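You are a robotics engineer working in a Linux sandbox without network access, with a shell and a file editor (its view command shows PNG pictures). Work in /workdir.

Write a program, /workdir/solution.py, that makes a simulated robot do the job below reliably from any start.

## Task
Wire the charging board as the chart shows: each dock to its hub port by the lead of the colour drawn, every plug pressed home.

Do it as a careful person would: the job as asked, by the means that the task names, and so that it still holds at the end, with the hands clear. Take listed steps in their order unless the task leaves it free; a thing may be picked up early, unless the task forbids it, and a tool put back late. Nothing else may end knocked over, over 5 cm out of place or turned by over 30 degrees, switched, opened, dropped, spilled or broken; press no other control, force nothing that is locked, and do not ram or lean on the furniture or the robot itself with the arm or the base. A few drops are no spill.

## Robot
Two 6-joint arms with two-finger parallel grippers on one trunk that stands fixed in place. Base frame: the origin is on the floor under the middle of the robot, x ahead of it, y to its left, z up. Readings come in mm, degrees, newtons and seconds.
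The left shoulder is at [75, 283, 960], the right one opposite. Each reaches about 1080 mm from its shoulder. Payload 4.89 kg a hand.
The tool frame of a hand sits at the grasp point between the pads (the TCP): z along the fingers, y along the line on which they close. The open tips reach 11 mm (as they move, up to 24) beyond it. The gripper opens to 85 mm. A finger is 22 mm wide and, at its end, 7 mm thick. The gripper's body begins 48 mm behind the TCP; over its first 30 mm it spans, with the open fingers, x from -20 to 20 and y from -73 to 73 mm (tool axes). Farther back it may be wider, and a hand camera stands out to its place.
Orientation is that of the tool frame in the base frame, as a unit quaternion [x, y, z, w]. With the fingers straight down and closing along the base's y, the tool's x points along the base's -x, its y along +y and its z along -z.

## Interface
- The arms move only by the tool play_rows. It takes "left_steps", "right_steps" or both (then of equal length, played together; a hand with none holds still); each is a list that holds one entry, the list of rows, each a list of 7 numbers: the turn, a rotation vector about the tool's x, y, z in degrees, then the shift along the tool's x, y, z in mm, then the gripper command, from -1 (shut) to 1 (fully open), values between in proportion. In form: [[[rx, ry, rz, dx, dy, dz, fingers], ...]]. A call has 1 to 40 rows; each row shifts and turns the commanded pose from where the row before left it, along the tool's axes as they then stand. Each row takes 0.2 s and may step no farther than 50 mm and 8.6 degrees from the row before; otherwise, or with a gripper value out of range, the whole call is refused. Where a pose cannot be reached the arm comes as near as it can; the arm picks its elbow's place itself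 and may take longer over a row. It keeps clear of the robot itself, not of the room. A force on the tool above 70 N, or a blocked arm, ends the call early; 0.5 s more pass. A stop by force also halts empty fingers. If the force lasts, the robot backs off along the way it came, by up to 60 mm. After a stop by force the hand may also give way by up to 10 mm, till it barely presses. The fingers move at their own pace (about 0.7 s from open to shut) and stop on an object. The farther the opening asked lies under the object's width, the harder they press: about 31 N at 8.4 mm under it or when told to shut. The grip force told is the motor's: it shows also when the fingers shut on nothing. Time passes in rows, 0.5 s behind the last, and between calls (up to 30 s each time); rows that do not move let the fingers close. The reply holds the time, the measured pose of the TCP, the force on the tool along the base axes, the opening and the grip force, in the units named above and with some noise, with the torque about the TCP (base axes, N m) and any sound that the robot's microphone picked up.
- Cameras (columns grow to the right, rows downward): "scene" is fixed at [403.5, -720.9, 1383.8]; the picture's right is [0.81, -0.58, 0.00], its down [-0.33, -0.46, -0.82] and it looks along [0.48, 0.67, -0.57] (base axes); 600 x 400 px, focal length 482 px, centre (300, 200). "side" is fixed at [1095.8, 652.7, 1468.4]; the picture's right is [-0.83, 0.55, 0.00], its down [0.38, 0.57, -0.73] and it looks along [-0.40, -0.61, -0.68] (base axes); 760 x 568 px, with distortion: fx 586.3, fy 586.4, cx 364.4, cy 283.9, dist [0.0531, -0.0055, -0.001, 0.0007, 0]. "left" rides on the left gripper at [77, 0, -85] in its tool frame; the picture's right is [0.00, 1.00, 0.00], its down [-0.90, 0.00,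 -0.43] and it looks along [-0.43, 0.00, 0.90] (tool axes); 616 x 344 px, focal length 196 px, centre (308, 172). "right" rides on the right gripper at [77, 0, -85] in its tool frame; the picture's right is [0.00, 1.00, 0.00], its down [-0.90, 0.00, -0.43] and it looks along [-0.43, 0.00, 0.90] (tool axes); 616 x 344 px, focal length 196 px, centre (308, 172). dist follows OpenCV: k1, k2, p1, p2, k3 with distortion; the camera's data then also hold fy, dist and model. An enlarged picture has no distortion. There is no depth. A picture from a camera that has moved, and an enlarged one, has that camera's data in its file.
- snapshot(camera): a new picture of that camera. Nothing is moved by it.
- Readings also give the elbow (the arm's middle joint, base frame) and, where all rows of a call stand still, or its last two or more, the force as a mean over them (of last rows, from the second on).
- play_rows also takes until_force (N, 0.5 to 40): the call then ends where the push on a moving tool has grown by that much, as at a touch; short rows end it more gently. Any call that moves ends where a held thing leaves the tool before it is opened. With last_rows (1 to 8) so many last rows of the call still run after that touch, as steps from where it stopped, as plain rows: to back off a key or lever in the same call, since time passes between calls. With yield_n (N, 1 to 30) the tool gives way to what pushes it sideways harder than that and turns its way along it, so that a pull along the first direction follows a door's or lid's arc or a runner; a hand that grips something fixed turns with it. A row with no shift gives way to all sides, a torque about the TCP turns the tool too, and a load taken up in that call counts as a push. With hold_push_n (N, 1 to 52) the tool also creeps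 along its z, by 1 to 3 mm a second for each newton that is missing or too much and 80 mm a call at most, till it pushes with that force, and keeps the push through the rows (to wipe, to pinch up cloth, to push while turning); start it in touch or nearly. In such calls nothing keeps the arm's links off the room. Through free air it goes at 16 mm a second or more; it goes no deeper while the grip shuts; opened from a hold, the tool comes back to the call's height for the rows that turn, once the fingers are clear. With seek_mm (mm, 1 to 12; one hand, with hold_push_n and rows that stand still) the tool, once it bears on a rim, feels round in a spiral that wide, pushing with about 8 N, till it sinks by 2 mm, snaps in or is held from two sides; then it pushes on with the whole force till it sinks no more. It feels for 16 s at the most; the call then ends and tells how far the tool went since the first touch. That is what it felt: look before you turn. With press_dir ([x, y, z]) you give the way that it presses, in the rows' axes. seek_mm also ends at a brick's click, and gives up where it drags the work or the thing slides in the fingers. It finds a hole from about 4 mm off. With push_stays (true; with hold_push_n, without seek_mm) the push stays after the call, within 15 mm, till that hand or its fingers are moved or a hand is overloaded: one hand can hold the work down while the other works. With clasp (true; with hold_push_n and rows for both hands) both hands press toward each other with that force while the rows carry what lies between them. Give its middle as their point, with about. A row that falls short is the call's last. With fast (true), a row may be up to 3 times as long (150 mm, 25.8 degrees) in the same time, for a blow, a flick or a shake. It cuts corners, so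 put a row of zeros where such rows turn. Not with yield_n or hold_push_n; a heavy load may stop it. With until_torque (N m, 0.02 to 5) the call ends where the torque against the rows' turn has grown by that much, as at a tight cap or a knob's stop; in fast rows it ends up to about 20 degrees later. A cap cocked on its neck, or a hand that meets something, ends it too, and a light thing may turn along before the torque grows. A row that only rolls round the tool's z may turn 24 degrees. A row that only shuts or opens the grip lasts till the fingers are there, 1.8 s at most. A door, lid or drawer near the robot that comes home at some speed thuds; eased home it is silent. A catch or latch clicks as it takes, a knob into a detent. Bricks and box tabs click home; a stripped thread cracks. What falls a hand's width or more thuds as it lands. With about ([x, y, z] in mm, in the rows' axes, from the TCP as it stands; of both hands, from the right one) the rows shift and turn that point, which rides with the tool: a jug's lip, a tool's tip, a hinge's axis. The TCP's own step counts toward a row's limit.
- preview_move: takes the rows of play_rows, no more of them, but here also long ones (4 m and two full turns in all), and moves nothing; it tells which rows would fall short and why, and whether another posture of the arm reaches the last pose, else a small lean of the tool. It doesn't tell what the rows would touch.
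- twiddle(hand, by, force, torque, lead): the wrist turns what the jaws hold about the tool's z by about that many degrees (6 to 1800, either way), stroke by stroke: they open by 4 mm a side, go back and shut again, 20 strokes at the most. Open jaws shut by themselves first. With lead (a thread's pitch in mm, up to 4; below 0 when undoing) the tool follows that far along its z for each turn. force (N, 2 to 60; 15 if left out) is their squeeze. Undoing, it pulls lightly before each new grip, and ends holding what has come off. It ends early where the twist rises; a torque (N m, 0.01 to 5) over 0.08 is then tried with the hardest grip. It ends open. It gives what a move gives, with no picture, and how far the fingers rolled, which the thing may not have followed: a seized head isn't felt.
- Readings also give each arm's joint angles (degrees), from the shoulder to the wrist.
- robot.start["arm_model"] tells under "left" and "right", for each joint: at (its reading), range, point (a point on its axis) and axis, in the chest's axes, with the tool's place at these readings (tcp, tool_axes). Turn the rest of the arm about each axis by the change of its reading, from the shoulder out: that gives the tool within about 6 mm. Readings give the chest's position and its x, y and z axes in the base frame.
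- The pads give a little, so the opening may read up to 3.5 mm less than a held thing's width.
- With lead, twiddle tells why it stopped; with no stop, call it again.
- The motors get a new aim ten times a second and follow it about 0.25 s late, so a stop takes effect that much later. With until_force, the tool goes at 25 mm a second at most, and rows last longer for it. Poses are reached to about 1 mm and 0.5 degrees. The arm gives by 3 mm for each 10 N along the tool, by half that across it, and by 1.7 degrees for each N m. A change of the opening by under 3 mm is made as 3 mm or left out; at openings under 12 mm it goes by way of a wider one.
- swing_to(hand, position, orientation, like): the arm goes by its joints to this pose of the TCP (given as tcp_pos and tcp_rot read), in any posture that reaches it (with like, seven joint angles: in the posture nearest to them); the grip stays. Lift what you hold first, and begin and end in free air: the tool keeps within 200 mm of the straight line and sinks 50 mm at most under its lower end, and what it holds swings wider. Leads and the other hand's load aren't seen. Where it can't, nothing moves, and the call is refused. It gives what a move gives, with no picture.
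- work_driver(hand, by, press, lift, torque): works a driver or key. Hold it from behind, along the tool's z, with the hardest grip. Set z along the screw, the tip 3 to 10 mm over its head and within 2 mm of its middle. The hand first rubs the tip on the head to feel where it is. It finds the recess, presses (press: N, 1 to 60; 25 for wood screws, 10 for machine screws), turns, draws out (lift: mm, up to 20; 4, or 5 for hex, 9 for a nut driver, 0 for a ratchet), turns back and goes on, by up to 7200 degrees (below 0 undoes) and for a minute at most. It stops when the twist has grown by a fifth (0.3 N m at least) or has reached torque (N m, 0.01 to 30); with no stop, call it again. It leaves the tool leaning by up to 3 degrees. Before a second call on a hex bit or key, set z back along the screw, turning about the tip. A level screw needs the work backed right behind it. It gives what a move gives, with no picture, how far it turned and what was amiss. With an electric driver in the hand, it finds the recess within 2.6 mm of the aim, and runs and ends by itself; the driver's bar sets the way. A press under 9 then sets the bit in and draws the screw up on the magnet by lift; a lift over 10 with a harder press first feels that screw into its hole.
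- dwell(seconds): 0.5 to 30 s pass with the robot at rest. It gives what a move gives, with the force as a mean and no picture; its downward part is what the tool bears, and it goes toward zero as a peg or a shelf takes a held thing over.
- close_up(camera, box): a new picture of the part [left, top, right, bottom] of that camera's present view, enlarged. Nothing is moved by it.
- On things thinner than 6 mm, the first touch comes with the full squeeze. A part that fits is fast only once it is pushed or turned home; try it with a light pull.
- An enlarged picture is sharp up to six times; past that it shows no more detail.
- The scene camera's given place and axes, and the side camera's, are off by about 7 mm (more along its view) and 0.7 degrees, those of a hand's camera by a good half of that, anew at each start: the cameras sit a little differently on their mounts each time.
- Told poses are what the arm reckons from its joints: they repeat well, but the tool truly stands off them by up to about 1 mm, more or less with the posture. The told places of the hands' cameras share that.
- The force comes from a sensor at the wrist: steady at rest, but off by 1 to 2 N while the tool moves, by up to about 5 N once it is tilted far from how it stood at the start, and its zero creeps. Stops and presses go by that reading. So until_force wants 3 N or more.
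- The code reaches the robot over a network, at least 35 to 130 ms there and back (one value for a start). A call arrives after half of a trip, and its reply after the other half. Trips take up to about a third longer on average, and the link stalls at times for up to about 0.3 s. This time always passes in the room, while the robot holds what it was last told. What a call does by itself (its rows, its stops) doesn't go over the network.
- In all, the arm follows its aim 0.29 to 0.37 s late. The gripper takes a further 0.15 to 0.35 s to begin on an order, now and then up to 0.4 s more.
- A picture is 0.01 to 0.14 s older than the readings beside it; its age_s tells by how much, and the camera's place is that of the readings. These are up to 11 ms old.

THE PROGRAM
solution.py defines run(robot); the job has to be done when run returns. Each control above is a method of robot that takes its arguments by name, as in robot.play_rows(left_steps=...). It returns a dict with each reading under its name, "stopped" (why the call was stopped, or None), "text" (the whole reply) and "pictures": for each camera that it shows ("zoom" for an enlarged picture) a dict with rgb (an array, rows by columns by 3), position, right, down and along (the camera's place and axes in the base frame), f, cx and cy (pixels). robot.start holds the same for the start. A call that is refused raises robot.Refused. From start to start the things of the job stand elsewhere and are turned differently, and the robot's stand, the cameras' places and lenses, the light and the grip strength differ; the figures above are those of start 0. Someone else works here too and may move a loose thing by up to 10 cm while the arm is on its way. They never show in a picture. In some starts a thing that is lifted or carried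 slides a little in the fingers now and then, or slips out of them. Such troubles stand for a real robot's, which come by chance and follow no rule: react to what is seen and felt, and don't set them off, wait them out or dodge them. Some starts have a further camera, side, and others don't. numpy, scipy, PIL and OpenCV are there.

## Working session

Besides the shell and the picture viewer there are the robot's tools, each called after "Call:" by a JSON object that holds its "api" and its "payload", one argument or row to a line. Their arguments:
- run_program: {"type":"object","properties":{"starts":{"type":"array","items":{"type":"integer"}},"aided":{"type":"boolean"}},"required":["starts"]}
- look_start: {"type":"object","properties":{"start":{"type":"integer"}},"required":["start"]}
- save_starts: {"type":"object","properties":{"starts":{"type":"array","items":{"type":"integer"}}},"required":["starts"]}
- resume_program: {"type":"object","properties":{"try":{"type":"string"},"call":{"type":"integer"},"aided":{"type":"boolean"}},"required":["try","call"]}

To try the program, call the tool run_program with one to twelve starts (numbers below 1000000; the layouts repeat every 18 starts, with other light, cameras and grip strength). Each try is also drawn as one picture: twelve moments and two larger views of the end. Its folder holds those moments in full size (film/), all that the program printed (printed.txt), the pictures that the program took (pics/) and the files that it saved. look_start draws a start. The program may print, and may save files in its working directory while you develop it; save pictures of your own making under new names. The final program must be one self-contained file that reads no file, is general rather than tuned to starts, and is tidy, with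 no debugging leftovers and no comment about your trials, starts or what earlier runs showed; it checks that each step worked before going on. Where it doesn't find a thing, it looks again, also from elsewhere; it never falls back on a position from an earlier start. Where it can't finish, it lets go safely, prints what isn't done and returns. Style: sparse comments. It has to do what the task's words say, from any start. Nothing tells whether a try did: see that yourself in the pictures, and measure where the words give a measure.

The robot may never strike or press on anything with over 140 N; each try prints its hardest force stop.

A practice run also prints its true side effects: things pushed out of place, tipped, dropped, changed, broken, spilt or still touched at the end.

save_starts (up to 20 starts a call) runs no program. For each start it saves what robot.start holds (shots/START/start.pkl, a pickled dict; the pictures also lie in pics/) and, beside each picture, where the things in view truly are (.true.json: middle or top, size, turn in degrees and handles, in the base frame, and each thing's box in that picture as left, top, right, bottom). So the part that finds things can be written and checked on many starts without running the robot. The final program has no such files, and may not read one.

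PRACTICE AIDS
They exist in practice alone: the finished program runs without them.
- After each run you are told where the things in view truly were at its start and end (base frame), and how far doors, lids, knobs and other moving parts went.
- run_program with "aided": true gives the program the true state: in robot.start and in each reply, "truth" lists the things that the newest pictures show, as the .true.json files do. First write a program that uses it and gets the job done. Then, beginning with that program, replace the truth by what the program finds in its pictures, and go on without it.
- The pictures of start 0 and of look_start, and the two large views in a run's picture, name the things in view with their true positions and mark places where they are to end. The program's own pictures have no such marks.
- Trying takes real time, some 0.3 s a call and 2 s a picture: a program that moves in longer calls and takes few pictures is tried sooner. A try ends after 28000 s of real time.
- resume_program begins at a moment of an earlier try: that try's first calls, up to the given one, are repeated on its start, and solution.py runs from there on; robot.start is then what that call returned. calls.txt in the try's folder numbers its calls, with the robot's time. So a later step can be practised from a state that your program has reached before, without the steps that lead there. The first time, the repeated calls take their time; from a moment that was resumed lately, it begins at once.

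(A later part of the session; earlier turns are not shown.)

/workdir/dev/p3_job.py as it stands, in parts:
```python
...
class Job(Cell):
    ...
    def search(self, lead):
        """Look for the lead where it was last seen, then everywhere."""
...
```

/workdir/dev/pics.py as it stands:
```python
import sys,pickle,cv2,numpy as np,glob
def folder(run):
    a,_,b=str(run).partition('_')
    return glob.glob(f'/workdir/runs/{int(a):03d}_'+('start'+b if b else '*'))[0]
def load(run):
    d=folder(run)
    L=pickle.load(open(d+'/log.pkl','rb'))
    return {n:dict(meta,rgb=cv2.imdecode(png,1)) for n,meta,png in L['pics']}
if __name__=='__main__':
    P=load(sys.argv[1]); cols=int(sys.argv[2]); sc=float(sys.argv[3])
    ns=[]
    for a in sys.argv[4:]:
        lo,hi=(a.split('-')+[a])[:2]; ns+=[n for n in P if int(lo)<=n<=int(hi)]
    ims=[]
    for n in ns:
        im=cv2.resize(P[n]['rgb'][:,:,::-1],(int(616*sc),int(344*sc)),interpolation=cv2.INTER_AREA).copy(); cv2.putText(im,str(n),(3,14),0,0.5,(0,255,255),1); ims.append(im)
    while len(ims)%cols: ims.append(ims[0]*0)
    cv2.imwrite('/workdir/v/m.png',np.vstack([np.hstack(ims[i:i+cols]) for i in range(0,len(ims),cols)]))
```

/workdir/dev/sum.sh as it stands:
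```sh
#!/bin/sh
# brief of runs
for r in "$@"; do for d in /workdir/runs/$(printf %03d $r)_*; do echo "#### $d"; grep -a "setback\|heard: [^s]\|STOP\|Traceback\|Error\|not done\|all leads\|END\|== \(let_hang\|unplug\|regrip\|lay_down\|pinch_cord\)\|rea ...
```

Call:
{"api": "run_program", "payload": {
  "starts": [108,109,110,111,112,113,114,115,117,118,119,122]
}}

```text
start 108: the program ran to its end; ended at 594 s after 250 calls; force stops 0; side effects: none; picture: runs/031_start108/film.png
truly, at the start (base frame, mm): red lead middle [642.0, -300.0, 742.0]; red plug middle [667.0, -205.0, 744.0], turned -27.0 degrees; red plug middle [704.0, -225.0, 744.0], turned -27.0 degrees; green lead middle [716.0, 262.0, 742.0]; green plug middle [666.0, 178.0, 744.0], turned 162.0 degrees; green plug middle [706.0, 165.0, 745.0], turned 162.0 degrees; blue lead middle [949.0, -366.0, 742.0]; blue plug middle [918.0, -273.0, 744.0], turned 6.0 degrees; blue plug middle [960.0, -270.0, 744.0], turned 6.0 degrees; orange lead middle [941.0, 329.0, 742.0]; orange plug middle [948.0, 231.0, 744.0], turned -163.0 degrees; orange plug middle [989.0, 243.0, 745.0], turned -163.0 degrees; purple lead middle [851.0, 318.0, 742.0]; purple plug middle [791.0, 241.0, 744.0], turned 155.0 degrees; purple plug middle [829.0, 224.0, 744.0], turned 155.0 degrees
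truly, at the end (base frame, mm): red lead middle [809.0, 79.0, 820.0]; red plug middle [764.0, 32.0, 796.0], turned 90.0 degrees; red plug middle [865.0, 149.0, 796.0], turned 90.0 degrees; green lead middle [831.0, 124.0, 832.0]; green plug middle [764.0, 74.0, 796.0], turned 91.0 degrees; green plug middle [865.0, 70.0, 796.0], turned -90.0 degrees; blue lead middle [848.0, -94.0, 834.0]; blue plug middle [764.0, -94.0, 796.0], turned 89.0 degrees; blue plug middle [865.0, -10.0, 796.0], turned -90.0 degrees; orange lead middle [836.0, -15.0, 821.0]; orange plug middle [764.0, -10.0, 796.0], turned 90.0 degrees; orange plug middle [865.0, -90.0, 796.0], turned -1.0 degrees; purple lead middle [807.0, -99.0, 833.0]; purple plug middle [765.0, -52.0, 796.0], turned 91.0 degrees; purple plug middle [865.0, -170.0, 796.0], turned 89.0 degrees
all leads are home
[250 594s] END pics 83 cpu 28

start 109: the program ran to its end; ended at 576 s after 243 calls; force stops 0; side effects: none; picture: runs/031_start109/film.png
truly, at the start (base frame, mm): red lead middle [560.0, -244.0, 742.0]; red plug middle [540.0, -149.0, 744.0], turned -1.0 degrees; red plug middle [582.0, -150.0, 744.0], turned -1.0 degrees; green lead middle [533.0, 316.0, 743.0]; green plug middle [568.0, 225.0, 744.0], turned -144.0 degrees; green plug middle [602.0, 250.0, 745.0], turned -144.0 degrees; blue lead middle [795.0, -277.0, 742.0]; blue plug middle [810.0, -181.0, 744.0], turned -22.0 degrees; blue plug middle [849.0, -197.0, 744.0], turned -22.0 degrees; orange lead middle [828.0, 443.0, 742.0]; orange plug middle [804.0, 348.0, 744.0], turned 178.0 degrees; orange plug middle [846.0, 347.0, 745.0], turned 178.0 degrees; purple lead middle [578.0, 400.0, 742.0]; purple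 plug middle [555.0, 305.0, 744.0], turned 179.0 degrees; purple plug middle [597.0, 305.0, 744.0], turned 179.0 degrees
truly, at the end (base frame, mm): red lead middle [700.0, 181.0, 827.0]; red plug middle [664.0, 132.0, 796.0], turned 90.0 degrees; red plug middle [765.0, 250.0, 796.0], turned 90.0 degrees; green lead middle [715.0, 191.0, 874.0]; green plug middle [665.0, 174.0, 796.0], turned -91.0 degrees; green plug middle [765.0, 170.0, 796.0], turned 0.0 degrees; blue lead middle [748.0, 6.0, 837.0]; blue plug middle [664.0, 6.0, 796.0], turned 90.0 degrees; blue plug middle [765.0, 90.0, 796.0], turned -91.0 degrees; orange lead middle [737.0, 87.0, 828.0]; orange plug middle [664.0, 90.0, 796.0], turned 90.0 degrees; orange plug middle [765.0, 10.0, 796.0], turned -1.0 degrees; purple lead middle [707.0, 0.0, 835.0]; purple plug middle [664.0, 48.0, 796.0], turned 90.0 degrees; purple plug middle [765.0, -70.0, 796.0], turned 90.0 degrees
all leads are home
[243 576s] END pics 81 cpu 29

start 110: the program ran to its end; ended at 600 s after 250 calls; force stops 0; side effects: none; picture: runs/031_start110/film.png
truly, at the start (base frame, mm): red lead middle [628.0, -293.0, 742.0]; red plug middle [625.0, -196.0, 744.0], turned -11.0 degrees; red plug middle [666.0, -204.0, 744.0], turned -11.0 degrees; green lead middle [643.0, 378.0, 742.0]; green plug middle [590.0, 296.0, 744.0], turned 159.0 degrees; green plug middle [629.0, 281.0, 745.0], turned 159.0 degrees; blue lead middle [911.0, -311.0, 742.0]; blue plug middle [891.0, -216.0, 744.0], turned -1.0 degrees; blue plug middle [933.0, -217.0, 744.0], turned -1.0 degrees; orange lead middle [864.0, 371.0, 742.0]; orange plug middle [851.0, 274.0, 744.0], turned -175.0 degrees;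 orange plug middle [893.0, 277.0, 745.0], turned -175.0 degrees; purple lead middle [730.0, 372.0, 742.0]; purple plug middle [674.0, 292.0, 744.0], turned 158.0 degrees; purple plug middle [713.0, 277.0, 744.0], turned 157.0 degrees
truly, at the end (base frame, mm): red lead middle [751.0, 130.0, 827.0]; red plug middle [714.0, 82.0, 796.0], turned 90.0 degrees; red plug middle [815.0, 200.0, 796.0], turned 90.0 degrees; green lead middle [768.0, 115.0, 882.0]; green plug middle [715.0, 124.0, 796.0], turned -90.0 degrees; green plug middle [815.0, 120.0, 796.0], turned 0.0 degrees; blue lead middle [798.0, -44.0, 833.0]; blue plug middle [714.0, -44.0, 796.0], turned 90.0 degrees; blue plug middle [815.0, 40.0, 796.0], turned -90.0 degrees; orange lead middle [787.0, 34.0, 824.0]; orange plug middle [714.0, 40.0, 796.0], turned 90.0 degrees; orange plug middle [815.0, -41.0, 796.0], turned 0.0 degrees; purple lead middle [758.0, -50.0, 836.0]; purple plug middle [714.0, -2.0, 796.0], turned 90.0 degrees; purple plug middle [815.0, -120.0, 796.0], turned 90.0 degrees
all leads are home
[250 600s] END pics 83 cpu 29

start 111: the program ran to its end; ended at 621 s after 258 calls; force stops 0; side effects: none; picture: runs/031_start111/film.png
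truly, at the start (base frame, mm): red lead middle [601.0, -283.0, 742.0]; red plug middle [602.0, -186.0, 744.0], turned -13.0 degrees; red plug middle [643.0, -196.0, 744.0], turned -13.0 degrees; green lead middle [596.0, 408.0, 742.0]; green plug middle [635.0, 318.0, 744.0], turned -144.0 degrees; green plug middle [669.0, 342.0, 745.0], turned -144.0 degrees; blue lead middle [690.0, -281.0, 742.0]; blue plug middle [728.0, -191.0, 744.0], turned -36.0 degrees; blue plug middle [762.0, -216.0, 744.0], turned -36.0 degrees; orange lead middle [988.0, 393.0, 742.0]; orange plug middle [917.0, 326.0, 744.0], turned 145.0 degrees; orange plug middle [951.0, 302.0, 745.0], turned 145.0 degrees; purple lead middle [775.0, 376.0, 742.0]; purple plug middle [800.0, 281.0, 744.0], turned -153.0 degrees; purple plug middle [837.0, 301.0, 744.0], turned -153.0 degrees
truly, at the end (base frame, mm): red lead middle [750.0, 131.0, 827.0]; red plug middle [714.0, 82.0, 796.0], turned 90.0 degrees; red plug middle [815.0, 200.0, 796.0], turned 90.0 degrees; green lead middle [766.0, 118.0, 882.0]; green plug middle [714.0, 124.0, 796.0], turned -91.0 degrees; green plug middle [815.0, 120.0, 796.0], turned 0.0 degrees; blue lead middle [797.0, -44.0, 829.0]; blue plug middle [714.0, -44.0, 796.0], turned 90.0 degrees; blue plug middle [815.0, 40.0, 796.0], turned -90.0 degrees; orange lead middle [752.0, -20.0, 840.0]; orange plug middle [714.0, 40.0, 796.0], turned 90.0 degrees; orange plug middle [815.0, -40.0, 796.0], turned 0.0 degrees; purple lead middle [750.0, -52.0, 842.0]; purple plug middle [714.0, -2.0, 796.0], turned 90.0 degrees; purple plug middle [815.0, -120.0, 796.0], turned 90.0 degrees
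[88 204s] == let_hang left orange
all leads are home
[258 621s] END pics 85 cpu 30

start 112: the program ran to its end; ended at 573 s after 242 calls; force stops 0; side effects: none; picture: runs/031_start112/film.png
truly, at the start (base frame, mm): red lead middle [587.0, -376.0, 742.0]; red plug middle [549.0, -287.0, 744.0], turned 10.0 degrees; red plug middle [590.0, -279.0, 744.0], turned 10.0 degrees; green lead middle [547.0, 373.0, 742.0]; green plug middle [573.0, 278.0, 744.0], turned -153.0 degrees; green plug middle [610.0, 297.0, 745.0], turned -153.0 degrees; blue lead middle [752.0, -374.0, 742.0]; blue plug middle [706.0, -288.0, 744.0], turned 15.0 degrees; blue plug middle [747.0, -277.0, 744.0], turned 15.0 degrees; orange lead middle [912.0, 315.0, 742.0]; orange plug middle [910.0, 217.0, 744.0], turned -169.0 degrees; orange plug middle [952.0, 225.0, 745.0], turned -169.0 degrees; purple lead middle [778.0, 326.0, 742.0]; purple plug middle [764.0, 230.0, 744.0], turned -176.0 degrees; purple plug middle [806.0, 233.0, 744.0], turned -176.0 degrees
truly, at the end (base frame, mm): red lead middle [699.0, 82.0, 827.0]; red plug middle [664.0, 32.0, 796.0], turned 90.0 degrees; red plug middle [765.0, 150.0, 796.0], turned 90.0 degrees; green lead middle [715.0, 68.0, 882.0]; green plug middle [664.0, 74.0, 796.0], turned -90.0 degrees; green plug middle [765.0, 70.0, 796.0], turned 0.0 degrees; blue lead middle [748.0, -94.0, 834.0]; blue plug middle [664.0, -94.0, 796.0], turned 90.0 degrees; blue plug middle [765.0, -10.0, 796.0], turned -90.0 degrees; orange lead middle [737.0, -16.0, 822.0]; orange plug middle [664.0, -10.0, 796.0], turned 90.0 degrees; orange plug middle [765.0, -90.0, 796.0], turned 0.0 degrees; purple lead middle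 [706.0, -100.0, 835.0]; purple plug middle [664.0, -52.0, 796.0], turned 90.0 degrees; purple plug middle [765.0, -170.0, 796.0], turned 90.0 degrees
all leads are home
[242 573s] END pics 81 cpu 27

start 113: the program ran to its end; ended at 575 s after 248 calls; force stops 0; side effects: none; picture: runs/031_start113/film.png
truly, at the start (base frame, mm): red lead middle [568.0, -448.0, 742.0]; red plug middle [586.0, -352.0, 744.0], turned -24.0 degrees; red plug middle [625.0, -370.0, 744.0], turned -24.0 degrees; green lead middle [585.0, 331.0, 742.0]; green plug middle [562.0, 236.0, 744.0], turned 178.0 degrees; green plug middle [604.0, 234.0, 745.0], turned 178.0 degrees; blue lead middle [756.0, -416.0, 742.0]; blue plug middle [711.0, -330.0, 744.0], turned 15.0 degrees; blue plug middle [752.0, -319.0, 744.0], turned 15.0 degrees; orange lead middle [903.0, 261.0, 742.0]; orange plug middle [837.0, 189.0, 744.0], turned 150.0 degrees; orange plug middle [873.0, 168.0, 745.0], turned 149.0 degrees; purple lead middle [769.0, 267.0, 742.0]; purple plug middle [733.0, 177.0, 744.0], turned 170.0 degrees; purple plug middle [774.0, 170.0, 744.0], turned 170.0 degrees
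truly, at the end (base frame, mm): red lead middle [700.0, 31.0, 826.0]; red plug middle [664.0, -18.0, 796.0], turned 90.0 degrees; red plug middle [765.0, 100.0, 796.0], turned 90.0 degrees; green lead middle [716.0, 21.0, 882.0]; green plug middle [664.0, 24.0, 796.0], turned -91.0 degrees; green plug middle [765.0, 20.0, 796.0], turned 0.0 degrees; blue lead middle [748.0, -144.0, 837.0]; blue plug middle [664.0, -144.0, 796.0], turned 90.0 degrees; blue plug middle [765.0, -60.0, 796.0], turned -91.0 degrees; orange lead middle [736.0, -64.0, 823.0]; orange plug middle [664.0, -60.0, 796.0], turned 90.0 degrees; orange plug middle [765.0, -140.0, 796.0], turned 0.0 degrees; purple lead middle [706.0, -150.0, 835.0]; purple plug middle [664.0, -102.0, 796.0], turned 90.0 degrees; purple plug middle [765.0, -220.0, 796.0], turned 90.0 degrees
all leads are home
[248 574s] END pics 84 cpu 28

start 114: the program ran to its end; ended at 583 s after 243 calls; force stops 0; side effects: none; picture: runs/031_start114/film.png
truly, at the start (base frame, mm): red lead middle [659.0, -455.0, 742.0]; red plug middle [650.0, -357.0, 744.0], turned -8.0 degrees; red plug middle [692.0, -363.0, 744.0], turned -8.0 degrees; green lead middle [584.0, 321.0, 742.0]; green plug middle [594.0, 223.0, 744.0], turned -162.0 degrees; green plug middle [634.0, 236.0, 745.0], turned -162.0 degrees; blue lead middle [786.0, -430.0, 742.0]; blue plug middle [781.0, -333.0, 744.0], turned -10.0 degrees; blue plug middle [822.0, -340.0, 744.0], turned -10.0 degrees; orange lead middle [955.0, 265.0, 742.0]; orange plug middle [897.0, 187.0, 744.0], turned 156.0 degrees; orange plug middle [935.0, 169.0, 745.0], turned 156.0 degrees; purple lead middle [831.0, 267.0, 742.0]; purple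 plug middle [808.0, 172.0, 744.0], turned 179.0 degrees; purple plug middle [850.0, 171.0, 744.0], turned 179.0 degrees
truly, at the end (base frame, mm): red lead middle [751.0, 31.0, 827.0]; red plug middle [714.0, -18.0, 796.0], turned 90.0 degrees; red plug middle [815.0, 100.0, 796.0], turned 89.0 degrees; green lead middle [768.0, 17.0, 882.0]; green plug middle [715.0, 24.0, 796.0], turned -90.0 degrees; green plug middle [815.0, 20.0, 796.0], turned 0.0 degrees; blue lead middle [798.0, -144.0, 836.0]; blue plug middle [714.0, -144.0, 796.0], turned 90.0 degrees; blue plug middle [815.0, -60.0, 796.0], turned -91.0 degrees; orange lead middle [786.0, -65.0, 822.0]; orange plug middle [714.0, -60.0, 796.0], turned 90.0 degrees; orange plug middle [815.0, -140.0, 796.0], turned 0.0 degrees; purple lead middle [757.0, -152.0, 837.0]; purple plug middle [714.0, -102.0, 796.0], turned 90.0 degrees; purple plug middle [815.0, -221.0, 797.0], turned 91.0 degrees
all leads are home
[243 583s] END pics 81 cpu 27

start 115: the program ran to its end; ended at 631 s after 262 calls; force stops 0; side effects: none; picture: runs/031_start115/film.png
truly, at the start (base frame, mm): red lead middle [581.0, -422.0, 742.0]; red plug middle [598.0, -326.0, 744.0], turned -23.0 degrees; red plug middle [637.0, -342.0, 744.0], turned -23.0 degrees; green lead middle [542.0, 251.0, 742.0]; green plug middle [554.0, 154.0, 744.0], turned -161.0 degrees; green plug middle [593.0, 167.0, 745.0], turned -161.0 degrees; blue lead middle [911.0, -392.0, 742.0]; blue plug middle [846.0, -320.0, 744.0], turned 29.0 degrees; blue plug middle [883.0, -299.0, 744.0], turned 29.0 degrees; orange lead middle [854.0, 270.0, 742.0]; orange plug middle [841.0, 173.0, 744.0], turned -176.0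 degrees; orange plug middle [883.0, 176.0, 745.0], turned -176.0 degrees; purple lead middle [665.0, 272.0, 742.0]; purple plug middle [678.0, 176.0, 744.0], turned -160.0 degrees; purple plug middle [717.0, 191.0, 744.0], turned -160.0 degrees
truly, at the end (base frame, mm): red lead middle [701.0, 31.0, 827.0]; red plug middle [664.0, -18.0, 796.0], turned 90.0 degrees; red plug middle [765.0, 100.0, 796.0], turned 90.0 degrees; green lead middle [717.0, 20.0, 882.0]; green plug middle [665.0, 24.0, 796.0], turned -90.0 degrees; green plug middle [765.0, 20.0, 796.0], turned 0.0 degrees; blue lead middle [739.0, -83.0, 867.0]; blue plug middle [665.0, -144.0, 796.0], turned -90.0 degrees; blue plug middle [765.0, -60.0, 796.0], turned 90.0 degrees; orange lead middle [723.0, -79.0, 851.0]; orange plug middle [664.0, -60.0, 796.0], turned 90.0 degrees; orange plug middle [765.0, -140.0, 796.0], turned 1.0 degrees; purple lead middle [706.0, -149.0, 835.0]; purple plug middle [664.0, -102.0, 796.0], turned 90.0 degrees; purple plug middle [765.0, -220.0, 796.0], turned 90.0 degrees
[49 121s] !! setback the blue plug needs a new grip
[49 121s] == let_hang right blue
all leads are home
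[262 631s] END pics 87 cpu 29

start 117: the program ran to its end; ended at 595 s after 245 calls; force stops 0; side effects: none; picture: runs/031_start117/film.png
truly, at the start (base frame, mm): red lead middle [556.0, -484.0, 742.0]; red plug middle [504.0, -402.0, 744.0], turned 19.0 degrees; red plug middle [544.0, -388.0, 744.0], turned 20.0 degrees; green lead middle [503.0, 135.0, 746.0]; green plug middle [456.0, 51.0, 744.0], turned 160.0 degrees; green plug middle [496.0, 36.0, 745.0], turned 160.0 degrees; blue lead middle [672.0, -449.0, 742.0]; blue plug middle [683.0, -352.0, 744.0], turned -19.0 degrees; blue plug middle [722.0, -366.0, 744.0], turned -19.0 degrees; orange lead middle [793.0, 169.0, 742.0]; orange plug middle [794.0, 72.0, 744.0], turned -167.0 degrees; orange plug middle [835.0, 80.0, 745.0], turned -167.0 degrees; purple lead middle [524.0, 225.0, 742.0]; purple plug middle [532.0, 128.0, 744.0], turned -163.0 degrees; purple plug middle [572.0, 141.0, 744.0], turned -163.0 degrees
truly, at the end (base frame, mm): red lead middle [606.0, -25.0, 845.0]; red plug middle [564.0, -68.0, 796.0], turned 90.0 degrees; red plug middle [665.0, 50.0, 796.0], turned 90.0 degrees; green lead middle [631.0, -70.0, 855.0]; green plug middle [565.0, -26.0, 796.0], turned -89.0 degrees; green plug middle [665.0, -30.0, 796.0], turned 0.0 degrees; blue lead middle [648.0, -194.0, 829.0]; blue plug middle [564.0, -194.0, 796.0], turned 90.0 degrees; blue plug middle [665.0, -110.0, 796.0], turned -90.0 degrees; orange lead middle [634.0, -123.0, 838.0]; orange plug middle [563.0, -110.0, 796.0], turned -90.0 degrees; orange plug middle [665.0, -190.0, 796.0], turned 91.0 degrees; purple lead middle [608.0, -199.0, 834.0]; purple plug middle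 [564.0, -152.0, 796.0], turned 90.0 degrees; purple plug middle [665.0, -270.0, 796.0], turned 90.0 degrees
all leads are home
[245 595s] END pics 81 cpu 27

start 118: the program ran to its end; ended at 544 s after 242 calls; force stops 0; side effects: none; picture: runs/031_start118/film.png
truly, at the start (base frame, mm): red lead middle [483.0, -349.0, 742.0]; red plug middle [509.0, -255.0, 744.0], turned -28.0 degrees; red plug middle [546.0, -275.0, 744.0], turned -28.0 degrees; green lead middle [545.0, 370.0, 742.0]; green plug middle [493.0, 287.0, 744.0], turned 160.0 degrees; green plug middle [532.0, 273.0, 745.0], turned 160.0 degrees; blue lead middle [662.0, -381.0, 742.0]; blue plug middle [690.0, -287.0, 744.0], turned -30.0 degrees; blue plug middle [726.0, -308.0, 744.0], turned -30.0 degrees; orange lead middle [778.0, 319.0, 742.0]; orange plug middle [763.0, 222.0, 744.0], turned -177.0 degrees; orange plug middle [805.0, 224.0, 745.0], turned -177.0 degrees; purple lead middle [644.0, 333.0, 742.0]; purple plug middle [612.0, 241.0, 744.0], turned 174.0 degrees; purple plug middle [654.0, 236.0, 744.0], turned 174.0 degrees
truly, at the end (base frame, mm): red lead middle [650.0, 81.0, 827.0]; red plug middle [614.0, 32.0, 796.0], turned 89.0 degrees; red plug middle [715.0, 150.0, 796.0], turned 90.0 degrees; green lead middle [666.0, 73.0, 882.0]; green plug middle [615.0, 74.0, 796.0], turned -90.0 degrees; green plug middle [715.0, 70.0, 796.0], turned 0.0 degrees; blue lead middle [698.0, -94.0, 835.0]; blue plug middle [614.0, -94.0, 796.0], turned 90.0 degrees; blue plug middle [715.0, -10.0, 796.0], turned -90.0 degrees; orange lead middle [686.0, -15.0, 823.0]; orange plug middle [614.0, -10.0, 796.0], turned 90.0 degrees;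 orange plug middle [715.0, -90.0, 796.0], turned -1.0 degrees; purple lead middle [658.0, -100.0, 835.0]; purple plug middle [614.0, -52.0, 796.0], turned 89.0 degrees; purple plug middle [715.0, -170.0, 796.0], turned 89.0 degrees
all leads are home
[242 544s] END pics 81 cpu 29

start 119: the program ran to its end; ended at 589 s after 242 calls; force stops 0; side effects: none; picture: runs/031_start119/film.png
truly, at the start (base frame, mm): red lead middle [647.0, -482.0, 742.0]; red plug middle [596.0, -399.0, 744.0], turned 19.0 degrees; red plug middle [636.0, -385.0, 744.0], turned 19.0 degrees; green lead middle [657.0, 276.0, 743.0]; green plug middle [620.0, 186.0, 744.0], turned 170.0 degrees; green plug middle [661.0, 177.0, 745.0], turned 172.0 degrees; blue lead middle [779.0, -461.0, 742.0]; blue plug middle [784.0, -364.0, 744.0], turned -16.0 degrees; blue plug middle [825.0, -376.0, 744.0], turned -16.0 degrees; orange lead middle [953.0, 151.0, 742.0]; orange plug middle [935.0, 55.0, 744.0], turned -178.0 degrees; orange plug middle [977.0, 56.0, 745.0], turned -178.0 degrees; purple lead middle [711.0, 302.0, 743.0]; purple plug middle [728.0, 210.0, 744.0], turned -157.0 degrees; purple plug middle [767.0, 220.0, 744.0], turned -156.0 degrees
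truly, at the end (base frame, mm): red lead middle [750.0, -17.0, 828.0]; red plug middle [714.0, -68.0, 796.0], turned 91.0 degrees; red plug middle [815.0, 50.0, 796.0], turned 90.0 degrees; green lead middle [764.0, -26.0, 881.0]; green plug middle [714.0, -26.0, 796.0], turned -90.0 degrees; green plug middle [815.0, -30.0, 796.0], turned 1.0 degrees; blue lead middle [798.0, -194.0, 831.0]; blue plug middle [714.0, -194.0, 796.0], turned 90.0 degrees; blue plug middle [815.0, -110.0, 796.0], turned -90.0 degrees; orange lead middle [785.0, -124.0, 844.0]; orange plug middle [714.0, -110.0, 796.0], turned -90.0 degrees; orange plug middle [815.0, -190.0, 796.0], turned 90.0 degrees; purple lead middle [758.0, -200.0, 835.0]; purple plug middle [714.0, -152.0, 796.0], turned 90.0 degrees; purple plug middle [815.0, -270.0, 796.0], turned 90.0 degrees
all leads are home
[242 589s] END pics 81 cpu 27

start 122: the program ran to its end; ended at 548 s after 245 calls; force stops 0; side effects: none; picture: runs/031_start122/film.png
truly, at the start (base frame, mm): red lead middle [516.0, -296.0, 742.0]; red plug middle [544.0, -203.0, 744.0], turned -29.0 degrees; red plug middle [581.0, -223.0, 744.0], turned -29.0 degrees; green lead middle [466.0, 479.0, 743.0]; green plug middle [480.0, 383.0, 745.0], turned -161.0 degrees; green plug middle [512.0, 392.0, 745.0], turned -163.0 degrees; blue lead middle [820.0, -256.0, 742.0]; blue plug middle [765.0, -176.0, 744.0], turned 22.0 degrees; blue plug middle [804.0, -160.0, 744.0], turned 22.0 degrees; orange lead middle [699.0, 497.0, 742.0]; orange plug middle [733.0, 405.0, 744.0], turned -147.0 degrees; orange plug middle [768.0, 428.0, 745.0], turned -147.0 degrees; purple lead middle [493.0, 419.0,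 743.0]; purple plug middle [534.0, 332.0, 744.0], turned -148.0 degrees; purple plug middle [567.0, 355.0, 744.0], turned -143.0 degrees
truly, at the end (base frame, mm): red lead middle [650.0, 181.0, 827.0]; red plug middle [614.0, 132.0, 796.0], turned 90.0 degrees; red plug middle [715.0, 250.0, 796.0], turned 90.0 degrees; green lead middle [667.0, 156.0, 881.0]; green plug middle [615.0, 174.0, 796.0], turned -90.0 degrees; green plug middle [715.0, 170.0, 796.0], turned 0.0 degrees; blue lead middle [683.0, 18.0, 830.0]; blue plug middle [614.0, 6.0, 796.0], turned -89.0 degrees; blue plug middle [715.0, 90.0, 796.0], turned 90.0 degrees; orange lead middle [688.0, 85.0, 834.0]; orange plug middle [615.0, 90.0, 796.0], turned 91.0 degrees; orange plug middle [715.0, 10.0, 796.0], turned 0.0 degrees; purple lead middle [686.0, 11.0, 863.0]; purple plug middle [614.0, 48.0, 796.0], turned -90.0 degrees; purple plug middle [715.0, -70.0, 796.0], turned -90.0 degrees
all leads are home
[245 548s] END pics 82 cpu 28
```

```bash
cd /workdir && dev/sum.sh 31 | grep -v "^pushes\|all leads\|END" ; grep -a "proud" runs/031_start114/log.txt; echo; grep -a -n "purple" runs/031_start114/log.txt | head -40
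```

```text
#### /workdir/runs/031_start108
#### /workdir/runs/031_start109
#### /workdir/runs/031_start110
#### /workdir/runs/031_start111
[88 204s] == let_hang left orange
#### /workdir/runs/031_start112
#### /workdir/runs/031_start113
#### /workdir/runs/031_start114
#### /workdir/runs/031_start115
[49 121s] !! setback the blue plug needs a new grip
[49 121s] == let_hang right blue
#### /workdir/runs/031_start117
#### /workdir/runs/031_start118
#### /workdir/runs/031_start119
#### /workdir/runs/031_start122
[235 573s]   proud red [101. 160.   0.] [-0.12  0.03]
[235 573s]   proud green [101.  80.   0.] [-0.29  0.14]
[237 576s]   proud red [ 0. 42.  0.] [0.23 0.31]
[237 576s]   proud green [ 0. 84.  0.] [0.79 0.55]
[237 576s]   proud orange [0. 0. 0.] [0.01 0.05]
[237 576s]   proud purple [  0. -42.   0.] [0.22 0.35]
[239 578s]   proud blue [  0. -84.   0.] [-0.53  0.45]
[241 580s]   proud orange [101. -80.   0.] [-0.54  0.68]
[241 580s]   proud blue [101.   0.   0.] [-0.67  0.18]
[241 580s]   proud purple [ 101. -160.    0.] [-0.25  3.11]

6:chart: purple from dock 5 to port 4
8:[22 54s] survey [('red', array([ 649.65, -358.35,  743.86]), set()), ('orange', array([896.7 , 187.23, 743.86]), set()), ('green', array([592.35, 224.81, 743.86]), set()), ('blue', array([ 780.6 , -332.76,  743.86]), set()), ('purple', array([807.33, 171.99, 743.86]), set())]
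133:[190 450s] == pick_up  purple
136:[197 467s]   fit 1 purple 17 moved [ 0.   -0.2  -0.01  0.01 -0.    0.01] score 0.90 cov 1.00
138:[201 472s]   fit 1 purple 17 moved [-0.04 -0.72 -0.    0.   -0.    0.06] score 0.78 cov 1.00
140:[202 474s] == take_hanging left purple
143:[210 495s]   fit 1 purple 8 moved [ 0.01  1.11  0.99  0.99 -0.03 -0.17] score 0.91 cov 1.00
144:[213 498s]   fit 1 purple 8 moved [-0.04 -0.01 -1.88 -0.   -0.06  0.01] score 0.81 cov 1.00
146:[213 498s] == plug_in right purple
150:[217 534s]   fit 2 purple 8 moved [ 0.11  0.52 -0.31 -0.01  1.93  0.05] score 0.82 cov 0.92 [ 814.7  -217.22  814.71] tilt 2.4 []
153:[220 538s] == seek right purple
158:[224 555s] == plug_in left purple
162:[227 559s]   fit 2 purple 17 moved [ 0.8   0.23  0.98  0.02 -0.7  -0.09] score 0.77 cov 0.99 [ 711.74 -102.56  818.1 ] tilt 0.9 []
178:[237 576s]   fit 1 purple 17 moved [-0.22  0.01 -0.18  0.06 -0.86 -0.35] score 0.87 cov 1.00
179:[237 576s]   proud purple [  0. -42.   0.] [0.22 0.35]
186:[241 580s]   fit 1 purple 13 moved [ 0.27  0.95  0.1   0.03  0.47 -3.11] score 0.75 cov 1.00
187:[241 580s]   proud purple [ 101. -160.    0.] [-0.25  3.11]
188:[241 580s] inspected [('red', 'home', 'home'), ('orange', 'home', 'home'), ('green', 'home', 'home'), ('blue', 'home', 'home'), ('purple', 'home', 'home')]
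```

```bash
cd /workdir && for d in runs/031_*; do echo "$d seeks $(grep -ac '== seek' $d/log.txt) p28 $(grep -ac 'push 28' $d/log.txt) grip $(grep -a 'open ' $d/log.txt | grep -av pick | head -1 | awk '{print $6}') proud/tilt max: $(grep -a ' proud ' $d/log.txt | python -c "
import sys,re
import numpy as np
v=[]
for l in sys.stdin:
    m=re.findall(r'\[([^\]]*)\]',l)
    if len(m)>2: v.append([float(x) for x in m[-1].split()])
v=np.array(v); print(len(v), v.min(0), v.max(0))")"; done; ls runs/031_start114 runs/031_start114/film
```

```text
runs/031_start108 seeks 2 p28 0 grip 33.4 proud/tilt max: 10 [-0.35  0.15] [0.73 1.65]
runs/031_start109 seeks 1 p28 0 grip 39.8 proud/tilt max: 10 [-0.62  0.03] [0.38 3.15]
runs/031_start110 seeks 2 p28 0 grip 35.1 proud/tilt max: 10 [-0.4   0.03] [0.63 0.76]
runs/031_start111 seeks 1 p28 0 grip 28.6 proud/tilt max: 10 [-0.14  0.02] [0.58 0.79]
runs/031_start112 seeks 0 p28 0 grip 41.5 proud/tilt max: 10 [-0.75  0.1 ] [0.06 0.5 ]
runs/031_start113 seeks 0 p28 0 grip 38.2 proud/tilt max: 9 [-0.58  0.01] [0.34 2.63]
runs/031_start114 seeks 1 p28 0 grip 34.2 proud/tilt max: 10 [-0.67  0.03] [0.79 3.11]
runs/031_start115 seeks 1 p28 0 grip 32.8 proud/tilt max: 10 [-0.1   0.12] [0.85 1.  ]
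runs/031_start117 seeks 2 p28 0 grip 24.2 proud/tilt max: 10 [-0.57  0.  ] [0.24 0.52]
runs/031_start118 seeks 0 p28 0 grip 21.9 proud/tilt max: 10 [-0.48  0.02] [0.53 1.08]
runs/031_start119 seeks 0 p28 0 grip 27.8 proud/tilt max: 10 [-0.55  0.09] [0.48 0.82]
runs/031_start122 seeks 0 p28 0 grip 41.6 proud/tilt max: 10 [-0.92  0.02] [0.34 0.69]
runs/031_start114:
calls.txt
film
film.png
log.pkl
log.txt
pics
printed.txt
solution.py

runs/031_start114/film:
00_0s.png
01_29s.png
02_51s.png
03_77s.png
04_125s.png
05_149s.png
06_192s.png
07_245s.png
08_316s.png
09_393s.png
10_474s.png
11_583s.png
```

```bash
cd /workdir && sed -n 144,170p runs/031_start114/log.txt | cut -c1-220; echo; grep -a "proud\|== \|heard" runs/031_start109/log.txt | tail -32 | cut -c1-150; grep -a "proud" runs/031_start113/log.txt; python dev/pics.py 31_114 2 1 217-217 241-241 250-250
```

```text
[213 498s]   fit 1 purple 8 moved [-0.04 -0.01 -1.88 -0.   -0.06  0.01] score 0.81 cov 1.00
[213 498s]    right open 8.5 35.4 grip [ 2.43  0.01 20.42] slant 34.4 over -3.2 fit 11
[213 498s] == plug_in right purple
[214 513s]   stance right cost 10 yaw 90 watch [10. 50.  0.]
[216 534s]   socket [ 101. -160.    0.] off [-0.23  0.37  0.  ] score 0.93
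[217 534s]   socket [ 101. -160.    0.] off [1.   0.17 0.  ] score 0.91
[217 534s]   fit 2 purple 8 moved [ 0.11  0.52 -0.31 -0.01  1.93  0.05] score 0.82 cov 0.92 [ 814.7  -217.22  814.71] tilt 2.4 []
[217 534s]    right open 8.5 34.5 grip [ 2.23 -0.51 20.68] slant 32.4 over -3.5 fit 11
[220 538s]   push 11 True nudge [-0.32  0.31  0.  ] tool [ 815.4 -229.8  819. ] err [-1.27  2.14  0.  ] F [0.3, -1.9, -2.5] tip [ 0.01 -0.29 -2.2 ]
[220 538s] == seek right purple
[221 550s]    felt stopped in row 2 (right hand): it sank and bears again, or is held from two sides; the commanded pose is now the measured one
[221 550s]   sought 3 tip [ 0.12 -0.74 -3.01]
[222 552s]    ~ heard: snap
[222 552s]   push 22 True nudge 0 tool [ 815.4 -232.6  814. ] err [ 0.  -0.3  0. ] F [-1.9, -0.9, 1.2] tip [ 0.17 -0.76 -6.52]
[224 555s] == plug_in left purple
[224 555s]   stance left cost 79 yaw 0 watch [68. 50. -0.]
[226 559s]   socket [  0. -42.   0.] off [ 0.18 -0.19  0.  ] score 0.96
[227 559s]   socket [  0. -42.   0.] off [-0.45 -1.18  0.  ] score 0.60
[227 559s]   fit 2 purple 17 moved [ 0.8   0.23  0.98  0.02 -0.7  -0.09] score 0.77 cov 0.99 [ 711.74 -102.56  818.1 ] tilt 0.9 []
[227 559s]    left open 16.7 34.1 grip [-3.65  0.49 25.59] slant 35.8 over -4.7 fit 11
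[230 564s]   push 11 True nudge [0.2  0.68 0.  ] tool [ 694.7 -102.7  819.2] err [-0.16 -0.23  0.  ] F [0.6, 0.4, -1.0] tip [ 0.09  0.13 -4.65]
[231 566s]    ~ heard: snap
[231 566s]   push 22 True nudge 0 tool [ 695.1 -102.6  813.9] err [ 0.24 -0.13  0.  ] F [0.2, 0.4, 1.4] tip [ 0.71  0.01 -9.86]
[233 569s] == inspect
[235 573s]   fit 1 red 13 moved [ 0.12  0.09 -0.05  0.01 -0.26 -0.03] score 0.76 cov 1.00
[235 573s]   proud red [101. 160.   0.] [-0.12  0.03]
[235 573s]   fit 1 green 11 moved [ 0.29 -0.5  -0.04  0.56 -0.14  0.14] score 0.59 cov 0.90

[97 227s] == plug_in left orange
[104 237s]    ~ heard: snap
[106 240s] == pick_up  green
[118 263s] == take_hanging left green
[129 288s] == plug_in left green
[137 327s]    ~ heard: snap
[139 329s] == plug_in right green
[146 339s]    ~ heard: snap
[148 342s] == pick_up  red
[160 365s] == take_hanging right red
[171 388s] == plug_in left red
[179 431s]    ~ heard: snap
[181 433s] == plug_in right red
[188 443s]    ~ heard: snap
[190 446s] == pick_up  purple
[202 469s] == take_hanging left purple
[213 493s] == plug_in right purple
[220 527s] == seek right purple
[222 546s]    ~ heard: snap
[224 549s] == plug_in left purple
[231 559s]    ~ heard: snap
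[233 562s] == inspect
[235 566s]   proud red [101. 160.   0.] [0.06 0.03]
[235 566s]   proud green [101.  80.   0.] [-0.1   0.74]
[237 568s]   proud red [ 0. 42.  0.] [0.13 0.45]
[237 568s]   proud green [ 0. 84.  0.] [0.38 0.13]
[237 568s]   proud orange [0. 0. 0.] [0.25 0.07]
[237 568s]   proud purple [  0. -42.   0.] [0.29 0.15]
[239 571s]   proud blue [  0. -84.   0.] [-0.1   0.56]
[241 573s]   proud orange [101. -80.   0.] [-0.33  3.15]
[241 573s]   proud blue [101.   0.   0.] [-0.19  0.16]
[241 573s]   proud purple [ 101. -160.    0.] [-0.62  0.41]
[234 557s]   proud red [101. 160.   0.] [-0.42  0.33]
[234 557s]   proud green [101.  80.   0.] [-0.58  0.32]
[236 560s]   proud red [ 0. 42.  0.] [-0.06  0.01]
[236 560s]   proud green [ 0. 84.  0.] [-0.18  0.4 ]
[236 560s]   proud orange [0. 0. 0.] [-0.18  0.28]
[236 560s]   proud purple [  0. -42.   0.] [-0.23  0.31]
[238 562s]   proud blue [  0. -84.   0.] [0.34 0.26]
[240 564s]   proud orange [101. -80.   0.] [0.14 2.63]
[240 564s]   proud blue [101.   0.   0.] None
[240 564s]   proud purple [ 101. -160.    0.] [-0.45  0.47]
[242 566s]   proud blue [101.   0.   0.] None
[244 569s]   proud blue [101.   0.   0.] None
[246 572s]   proud blue [101.   0.   0.] None
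```

View /workdir/v/m.png

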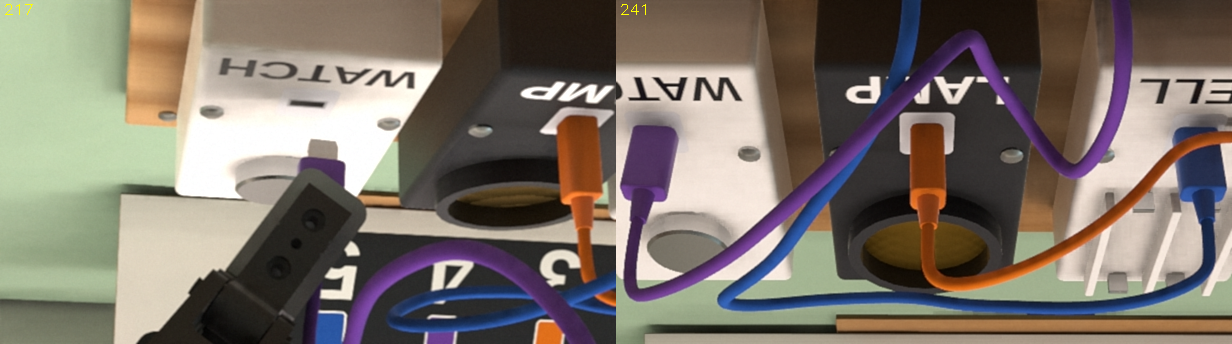

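```bash
cd /workdir && cat > dev/t50.py <<'EOF'
import re,glob,sys,numpy as np
np.set_printoptions(precision=2,suppress=True,linewidth=200)
def vec(s): return np.array([float(x) for x in s.split()])
rows=[]
for f in sorted(sum((glob.glob('/workdir/runs/%03d_*/log.txt'%int(r)) for r in sys.argv[1:]),[])):
    cur=None
    for l in open(f,errors='ignore'):
        if '== plug_in' in l: cur=dict(run=f.split('/')[-2],who=' '.join(l.split()[-2:]),seek=None,p11=None,p22=None); rows.append(cur)
        if cur is None: continue
        m=re.search(r'stance \w+ cost (\d+) yaw (-?\d+)',l)
        if m and 'yaw' not in cur: cur['yaw']=int(m[2])
        m=re.search(r'socket \[([^\]]*)\]',l)
        if m: cur['sock']=vec(m[1])
        m=re.search(r'push (11|22) \w+ nudge .* tool \[([^\]]*)\] err \[([^\]]*)\] F \[([^\]]*)\] tip \[([^\]]*)\]',l)
        if m and cur['p'+m[1]] is None: cur['p'+m[1]]=(vec(m[2]),vec(m[3]),vec(m[4].replace(',',' ')),vec(m[5]))
        m=re.search(r'sought \d tip \[([^\]]*)\]',l)
        if m: cur['seek']=vec(m[1])
        if '== pick_up' in l or '== inspect' in l: cur=None
for r in rows:
    if r['p11'] is None: continue
    r['kind']='hub' if r['sock'][0]==0 else 'round' if abs(r['sock'][1])==80 else 'flat'
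rows=[r for r in rows if r['p11'] is not None]
for k in ('hub','round','flat'):
    for y in (0,90):
        z=sorted(round(r['p11'][3][2],1) for r in rows if r['kind']==k and abs(r['yaw'])==y)
        print(k,y,[float(v) for v in z])
for r in rows:
    if r['seek'] is not None: print(r['run'],r['who'],r['kind'],r['yaw'],'tip11',r['p11'][3],'F',r['p11'][2],'seek',r['seek'],'tip22',r['p22'] and r['p22'][3],'dtool',r['p22'] and r['p22'][0]-r['p11'][0], r['p22'] and r['p22'][2])
EOF
python dev/t50.py 28 29 30 31
```

```text
hub 0 [-5.4, -5.2, -5.1, -5.0, -5.0, -5.0, -5.0, -5.0, -4.9, -4.9, -4.9, -4.8, -4.8, -4.8, -4.8, -4.8, -4.8, -4.8, -4.7, -4.7, -4.7, -4.7, -4.7, -4.7, -4.6, -4.6, -4.6, -4.6, -4.6, -4.6, -4.5, -4.5, -4.5, -4.5, -4.5, -4.5, -4.5, -4.4, -4.4, -4.4, -4.4, -4.4, -4.4, -4.4, -4.4, -4.4, -4.3, -4.3, -4.3, -4.3, -4.2, -4.2, -4.2, -4.2, -4.2, -4.2, -4.1, -4.1, -4.1, -4.1, -4.1, -4.1, -4.1, -4.1, -4.1, -4.1, -4.1, -4.1, -4.1, -4.1, -4.1, -4.0, -4.0, -4.0, -4.0, -4.0, -4.0, -4.0, -4.0, -3.9, -3.9, -3.9, -3.8, -3.8, -3.8, -3.8, -3.7, -3.7, -3.7, -3.7, -3.6, -3.6, -3.5, -3.5, -3.3, -3.3, -3.1, -1.8, -0.6, -0.2]
hub 90 []
round 0 [-4.8, -4.8, -4.7, -4.6, -3.9, -3.8]
round 90 [-6.0, -5.3, -5.3, -5.2, -5.1, -5.0, -5.0, -5.0, -4.9, -4.9, -4.9, -4.8, -4.8, -4.8, -4.8, -4.8, -4.8, -4.7, -4.7, -4.7, -4.6, -4.6, -4.6, -4.6, -4.6, -4.5, -4.4, -4.4, -4.4, -4.4, -4.4, -4.3, -4.3, -4.1]
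flat 0 [-4.1, -4.0, -3.5, -3.4, -3.4, -3.3, -3.3, -3.2, -3.2, -3.1, -3.1, -3.0, -3.0, -2.9, -2.8, -2.5, -1.0, 0.5, 1.1, 1.2, 2.0]
flat 90 [-4.1, -4.0, -4.0, -3.9, -3.9, -3.9, -3.9, -3.8, -3.8, -3.8, -3.6, -3.5, -3.5, -3.5, -3.5, -3.5, -3.5, -3.4, -3.4, -3.4, -3.4, -3.4, -3.4, -3.3, -3.2, -3.2, -3.2, -3.2, -3.1, -3.0, -3.0, -2.9, -2.7, -2.2, -1.2, -1.2, -1.0, -0.6, -0.2]
030_start35 left blue flat 0 tip11 [-0.22 -0.59 -1.02] F [0.6 0.1 1.1] seek [-0.3   0.72 -2.68] tip22 [ 0.03  0.17 -7.02] dtool [-0.7  1.4 -6.2] [ 1.7 -0.9  1.5]
030_start35 right purple flat 90 tip11 [ 0.14  0.39 -1.19] F [0.1 0.3 0.4] seek [ 0.29 -0.74 -2.61] tip22 [ 0.44 -0.17 -7.39] dtool [ 0.7 -1.2 -6.4] [-1.1  1.2  0.7]
030_start44 left red flat -90 tip11 [-0.06 -0.2  -0.16] F [ 1.2 -2.   2.2] seek [ 0.68  2.38 -6.18] tip22 [ 0.79  1.98 -6.9 ] dtool [-0.8  1.6 -6.6] [-0.1 -1.5  3.3]
030_start47 left blue flat 0 tip11 [-0.33  0.26  0.54] F [-0.4  0.9  0.5] seek [-0.22 -0.02 -3.65] tip22 [-0.18  0.45 -7.02] dtool [-0.8 -1.2 -7.7] [0.5 0.  1.7]
030_start47 right orange hub 0 tip11 [-0.47 -0.44 -0.58] F [ 0.2  0.7 -0.9] seek [-0.31  0.27 -4.69] tip22 [-0.39  0.18 -9.27] dtool [ 0.   0.7 -8.7] [ 1.1  0.4 -0.3]
030_start50 right red hub 0 tip11 [-0.54 -0.34 -3.1 ] F [1.2 0.5 0.1] seek [ 1.08  0.53 -4.08] tip22 [-0.47 -0.5  -3.31] dtool [-0.1  0.1 -0.3] [-0.1  0.1  1.7]
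031_start108 left blue flat 0 tip11 [ 0.3  -0.61  1.15] F [-0.1 -0.2 -0.3] seek [ 0.07 -0.21 -2.27] tip22 [ 0.25 -0.06 -7.11] dtool [-0.8  0.5 -8.3] [0.9 0.7 2.1]
031_start108 right purple flat 90 tip11 [-0.23 -0.55 -0.63] F [ 0.8 -0.8  1.6] seek [ 0.41  1.17 -3.46] tip22 [ 0.46  1.53 -7.27] dtool [ 0.1  1.3 -6.8] [0.9 0.3 3.9]
031_start109 right purple flat 90 tip11 [ 0.3   0.28 -0.99] F [ 0.6 -0.8  0.9] seek [ 0.14 -0.88 -3.3 ] tip22 [ 0.35 -0.03 -6.91] dtool [-0.7 -2.1 -6.4] [-2.1 -0.8  3.7]
031_start110 left blue flat 0 tip11 [-0.95  0.53  1.97] F [-2.4  1.3  2. ] seek [-0.39  0.34 -2.55] tip22 [-0.83  0.04 -6.68] dtool [ 0.5 -0.6 -8.1] [-0.8  1.3  3.1]
031_start111 left blue flat 0 tip11 [-1.02 -0.56  1.09] F [-2.4  0.5  1.3] seek [-0.94  0.17 -2.41] tip22 [-0.71 -0.24 -6.27] dtool [-3.1 -0.2 -8.3] [0.6 1.3 2.1]
031_start114 right purple flat 90 tip11 [ 0.01 -0.29 -2.2 ] F [ 0.3 -1.9 -2.5] seek [ 0.12 -0.74 -3.01] tip22 [ 0.17 -0.76 -6.52] dtool [ 0.  -2.8 -5. ] [-1.9 -0.9  1.2]
031_start115 left blue hub 0 tip11 [ 1.47 -0.27 -1.75] F [0.9 0.7 0.6] seek [ 1.27  0.36 -3.21] tip22 [ 1.18 -0.21 -8.09] dtool [-1.6  1.6 -6.8] [-1.2 -0.5  0.8]
031_start117 right orange hub 0 tip11 [-0.83  0.34 -0.24] F [-2.1 -0.5  1.3] seek [-0.52 -0.53 -4.54] tip22 [-0.19  0.09 -9.57] dtool [ 0.4 -0.8 -9.4] [-0.6 -0.9  3. ]
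031_start117 right purple flat 90 tip11 [-0.18  0.28 -1.2 ] F [-2.5  1.6  1.8] seek [-0.2   0.2  -3.47] tip22 [ 0.16  0.06 -8.06] dtool [-0.1  0.  -6.8] [-5.1  1.5  3.6]
```

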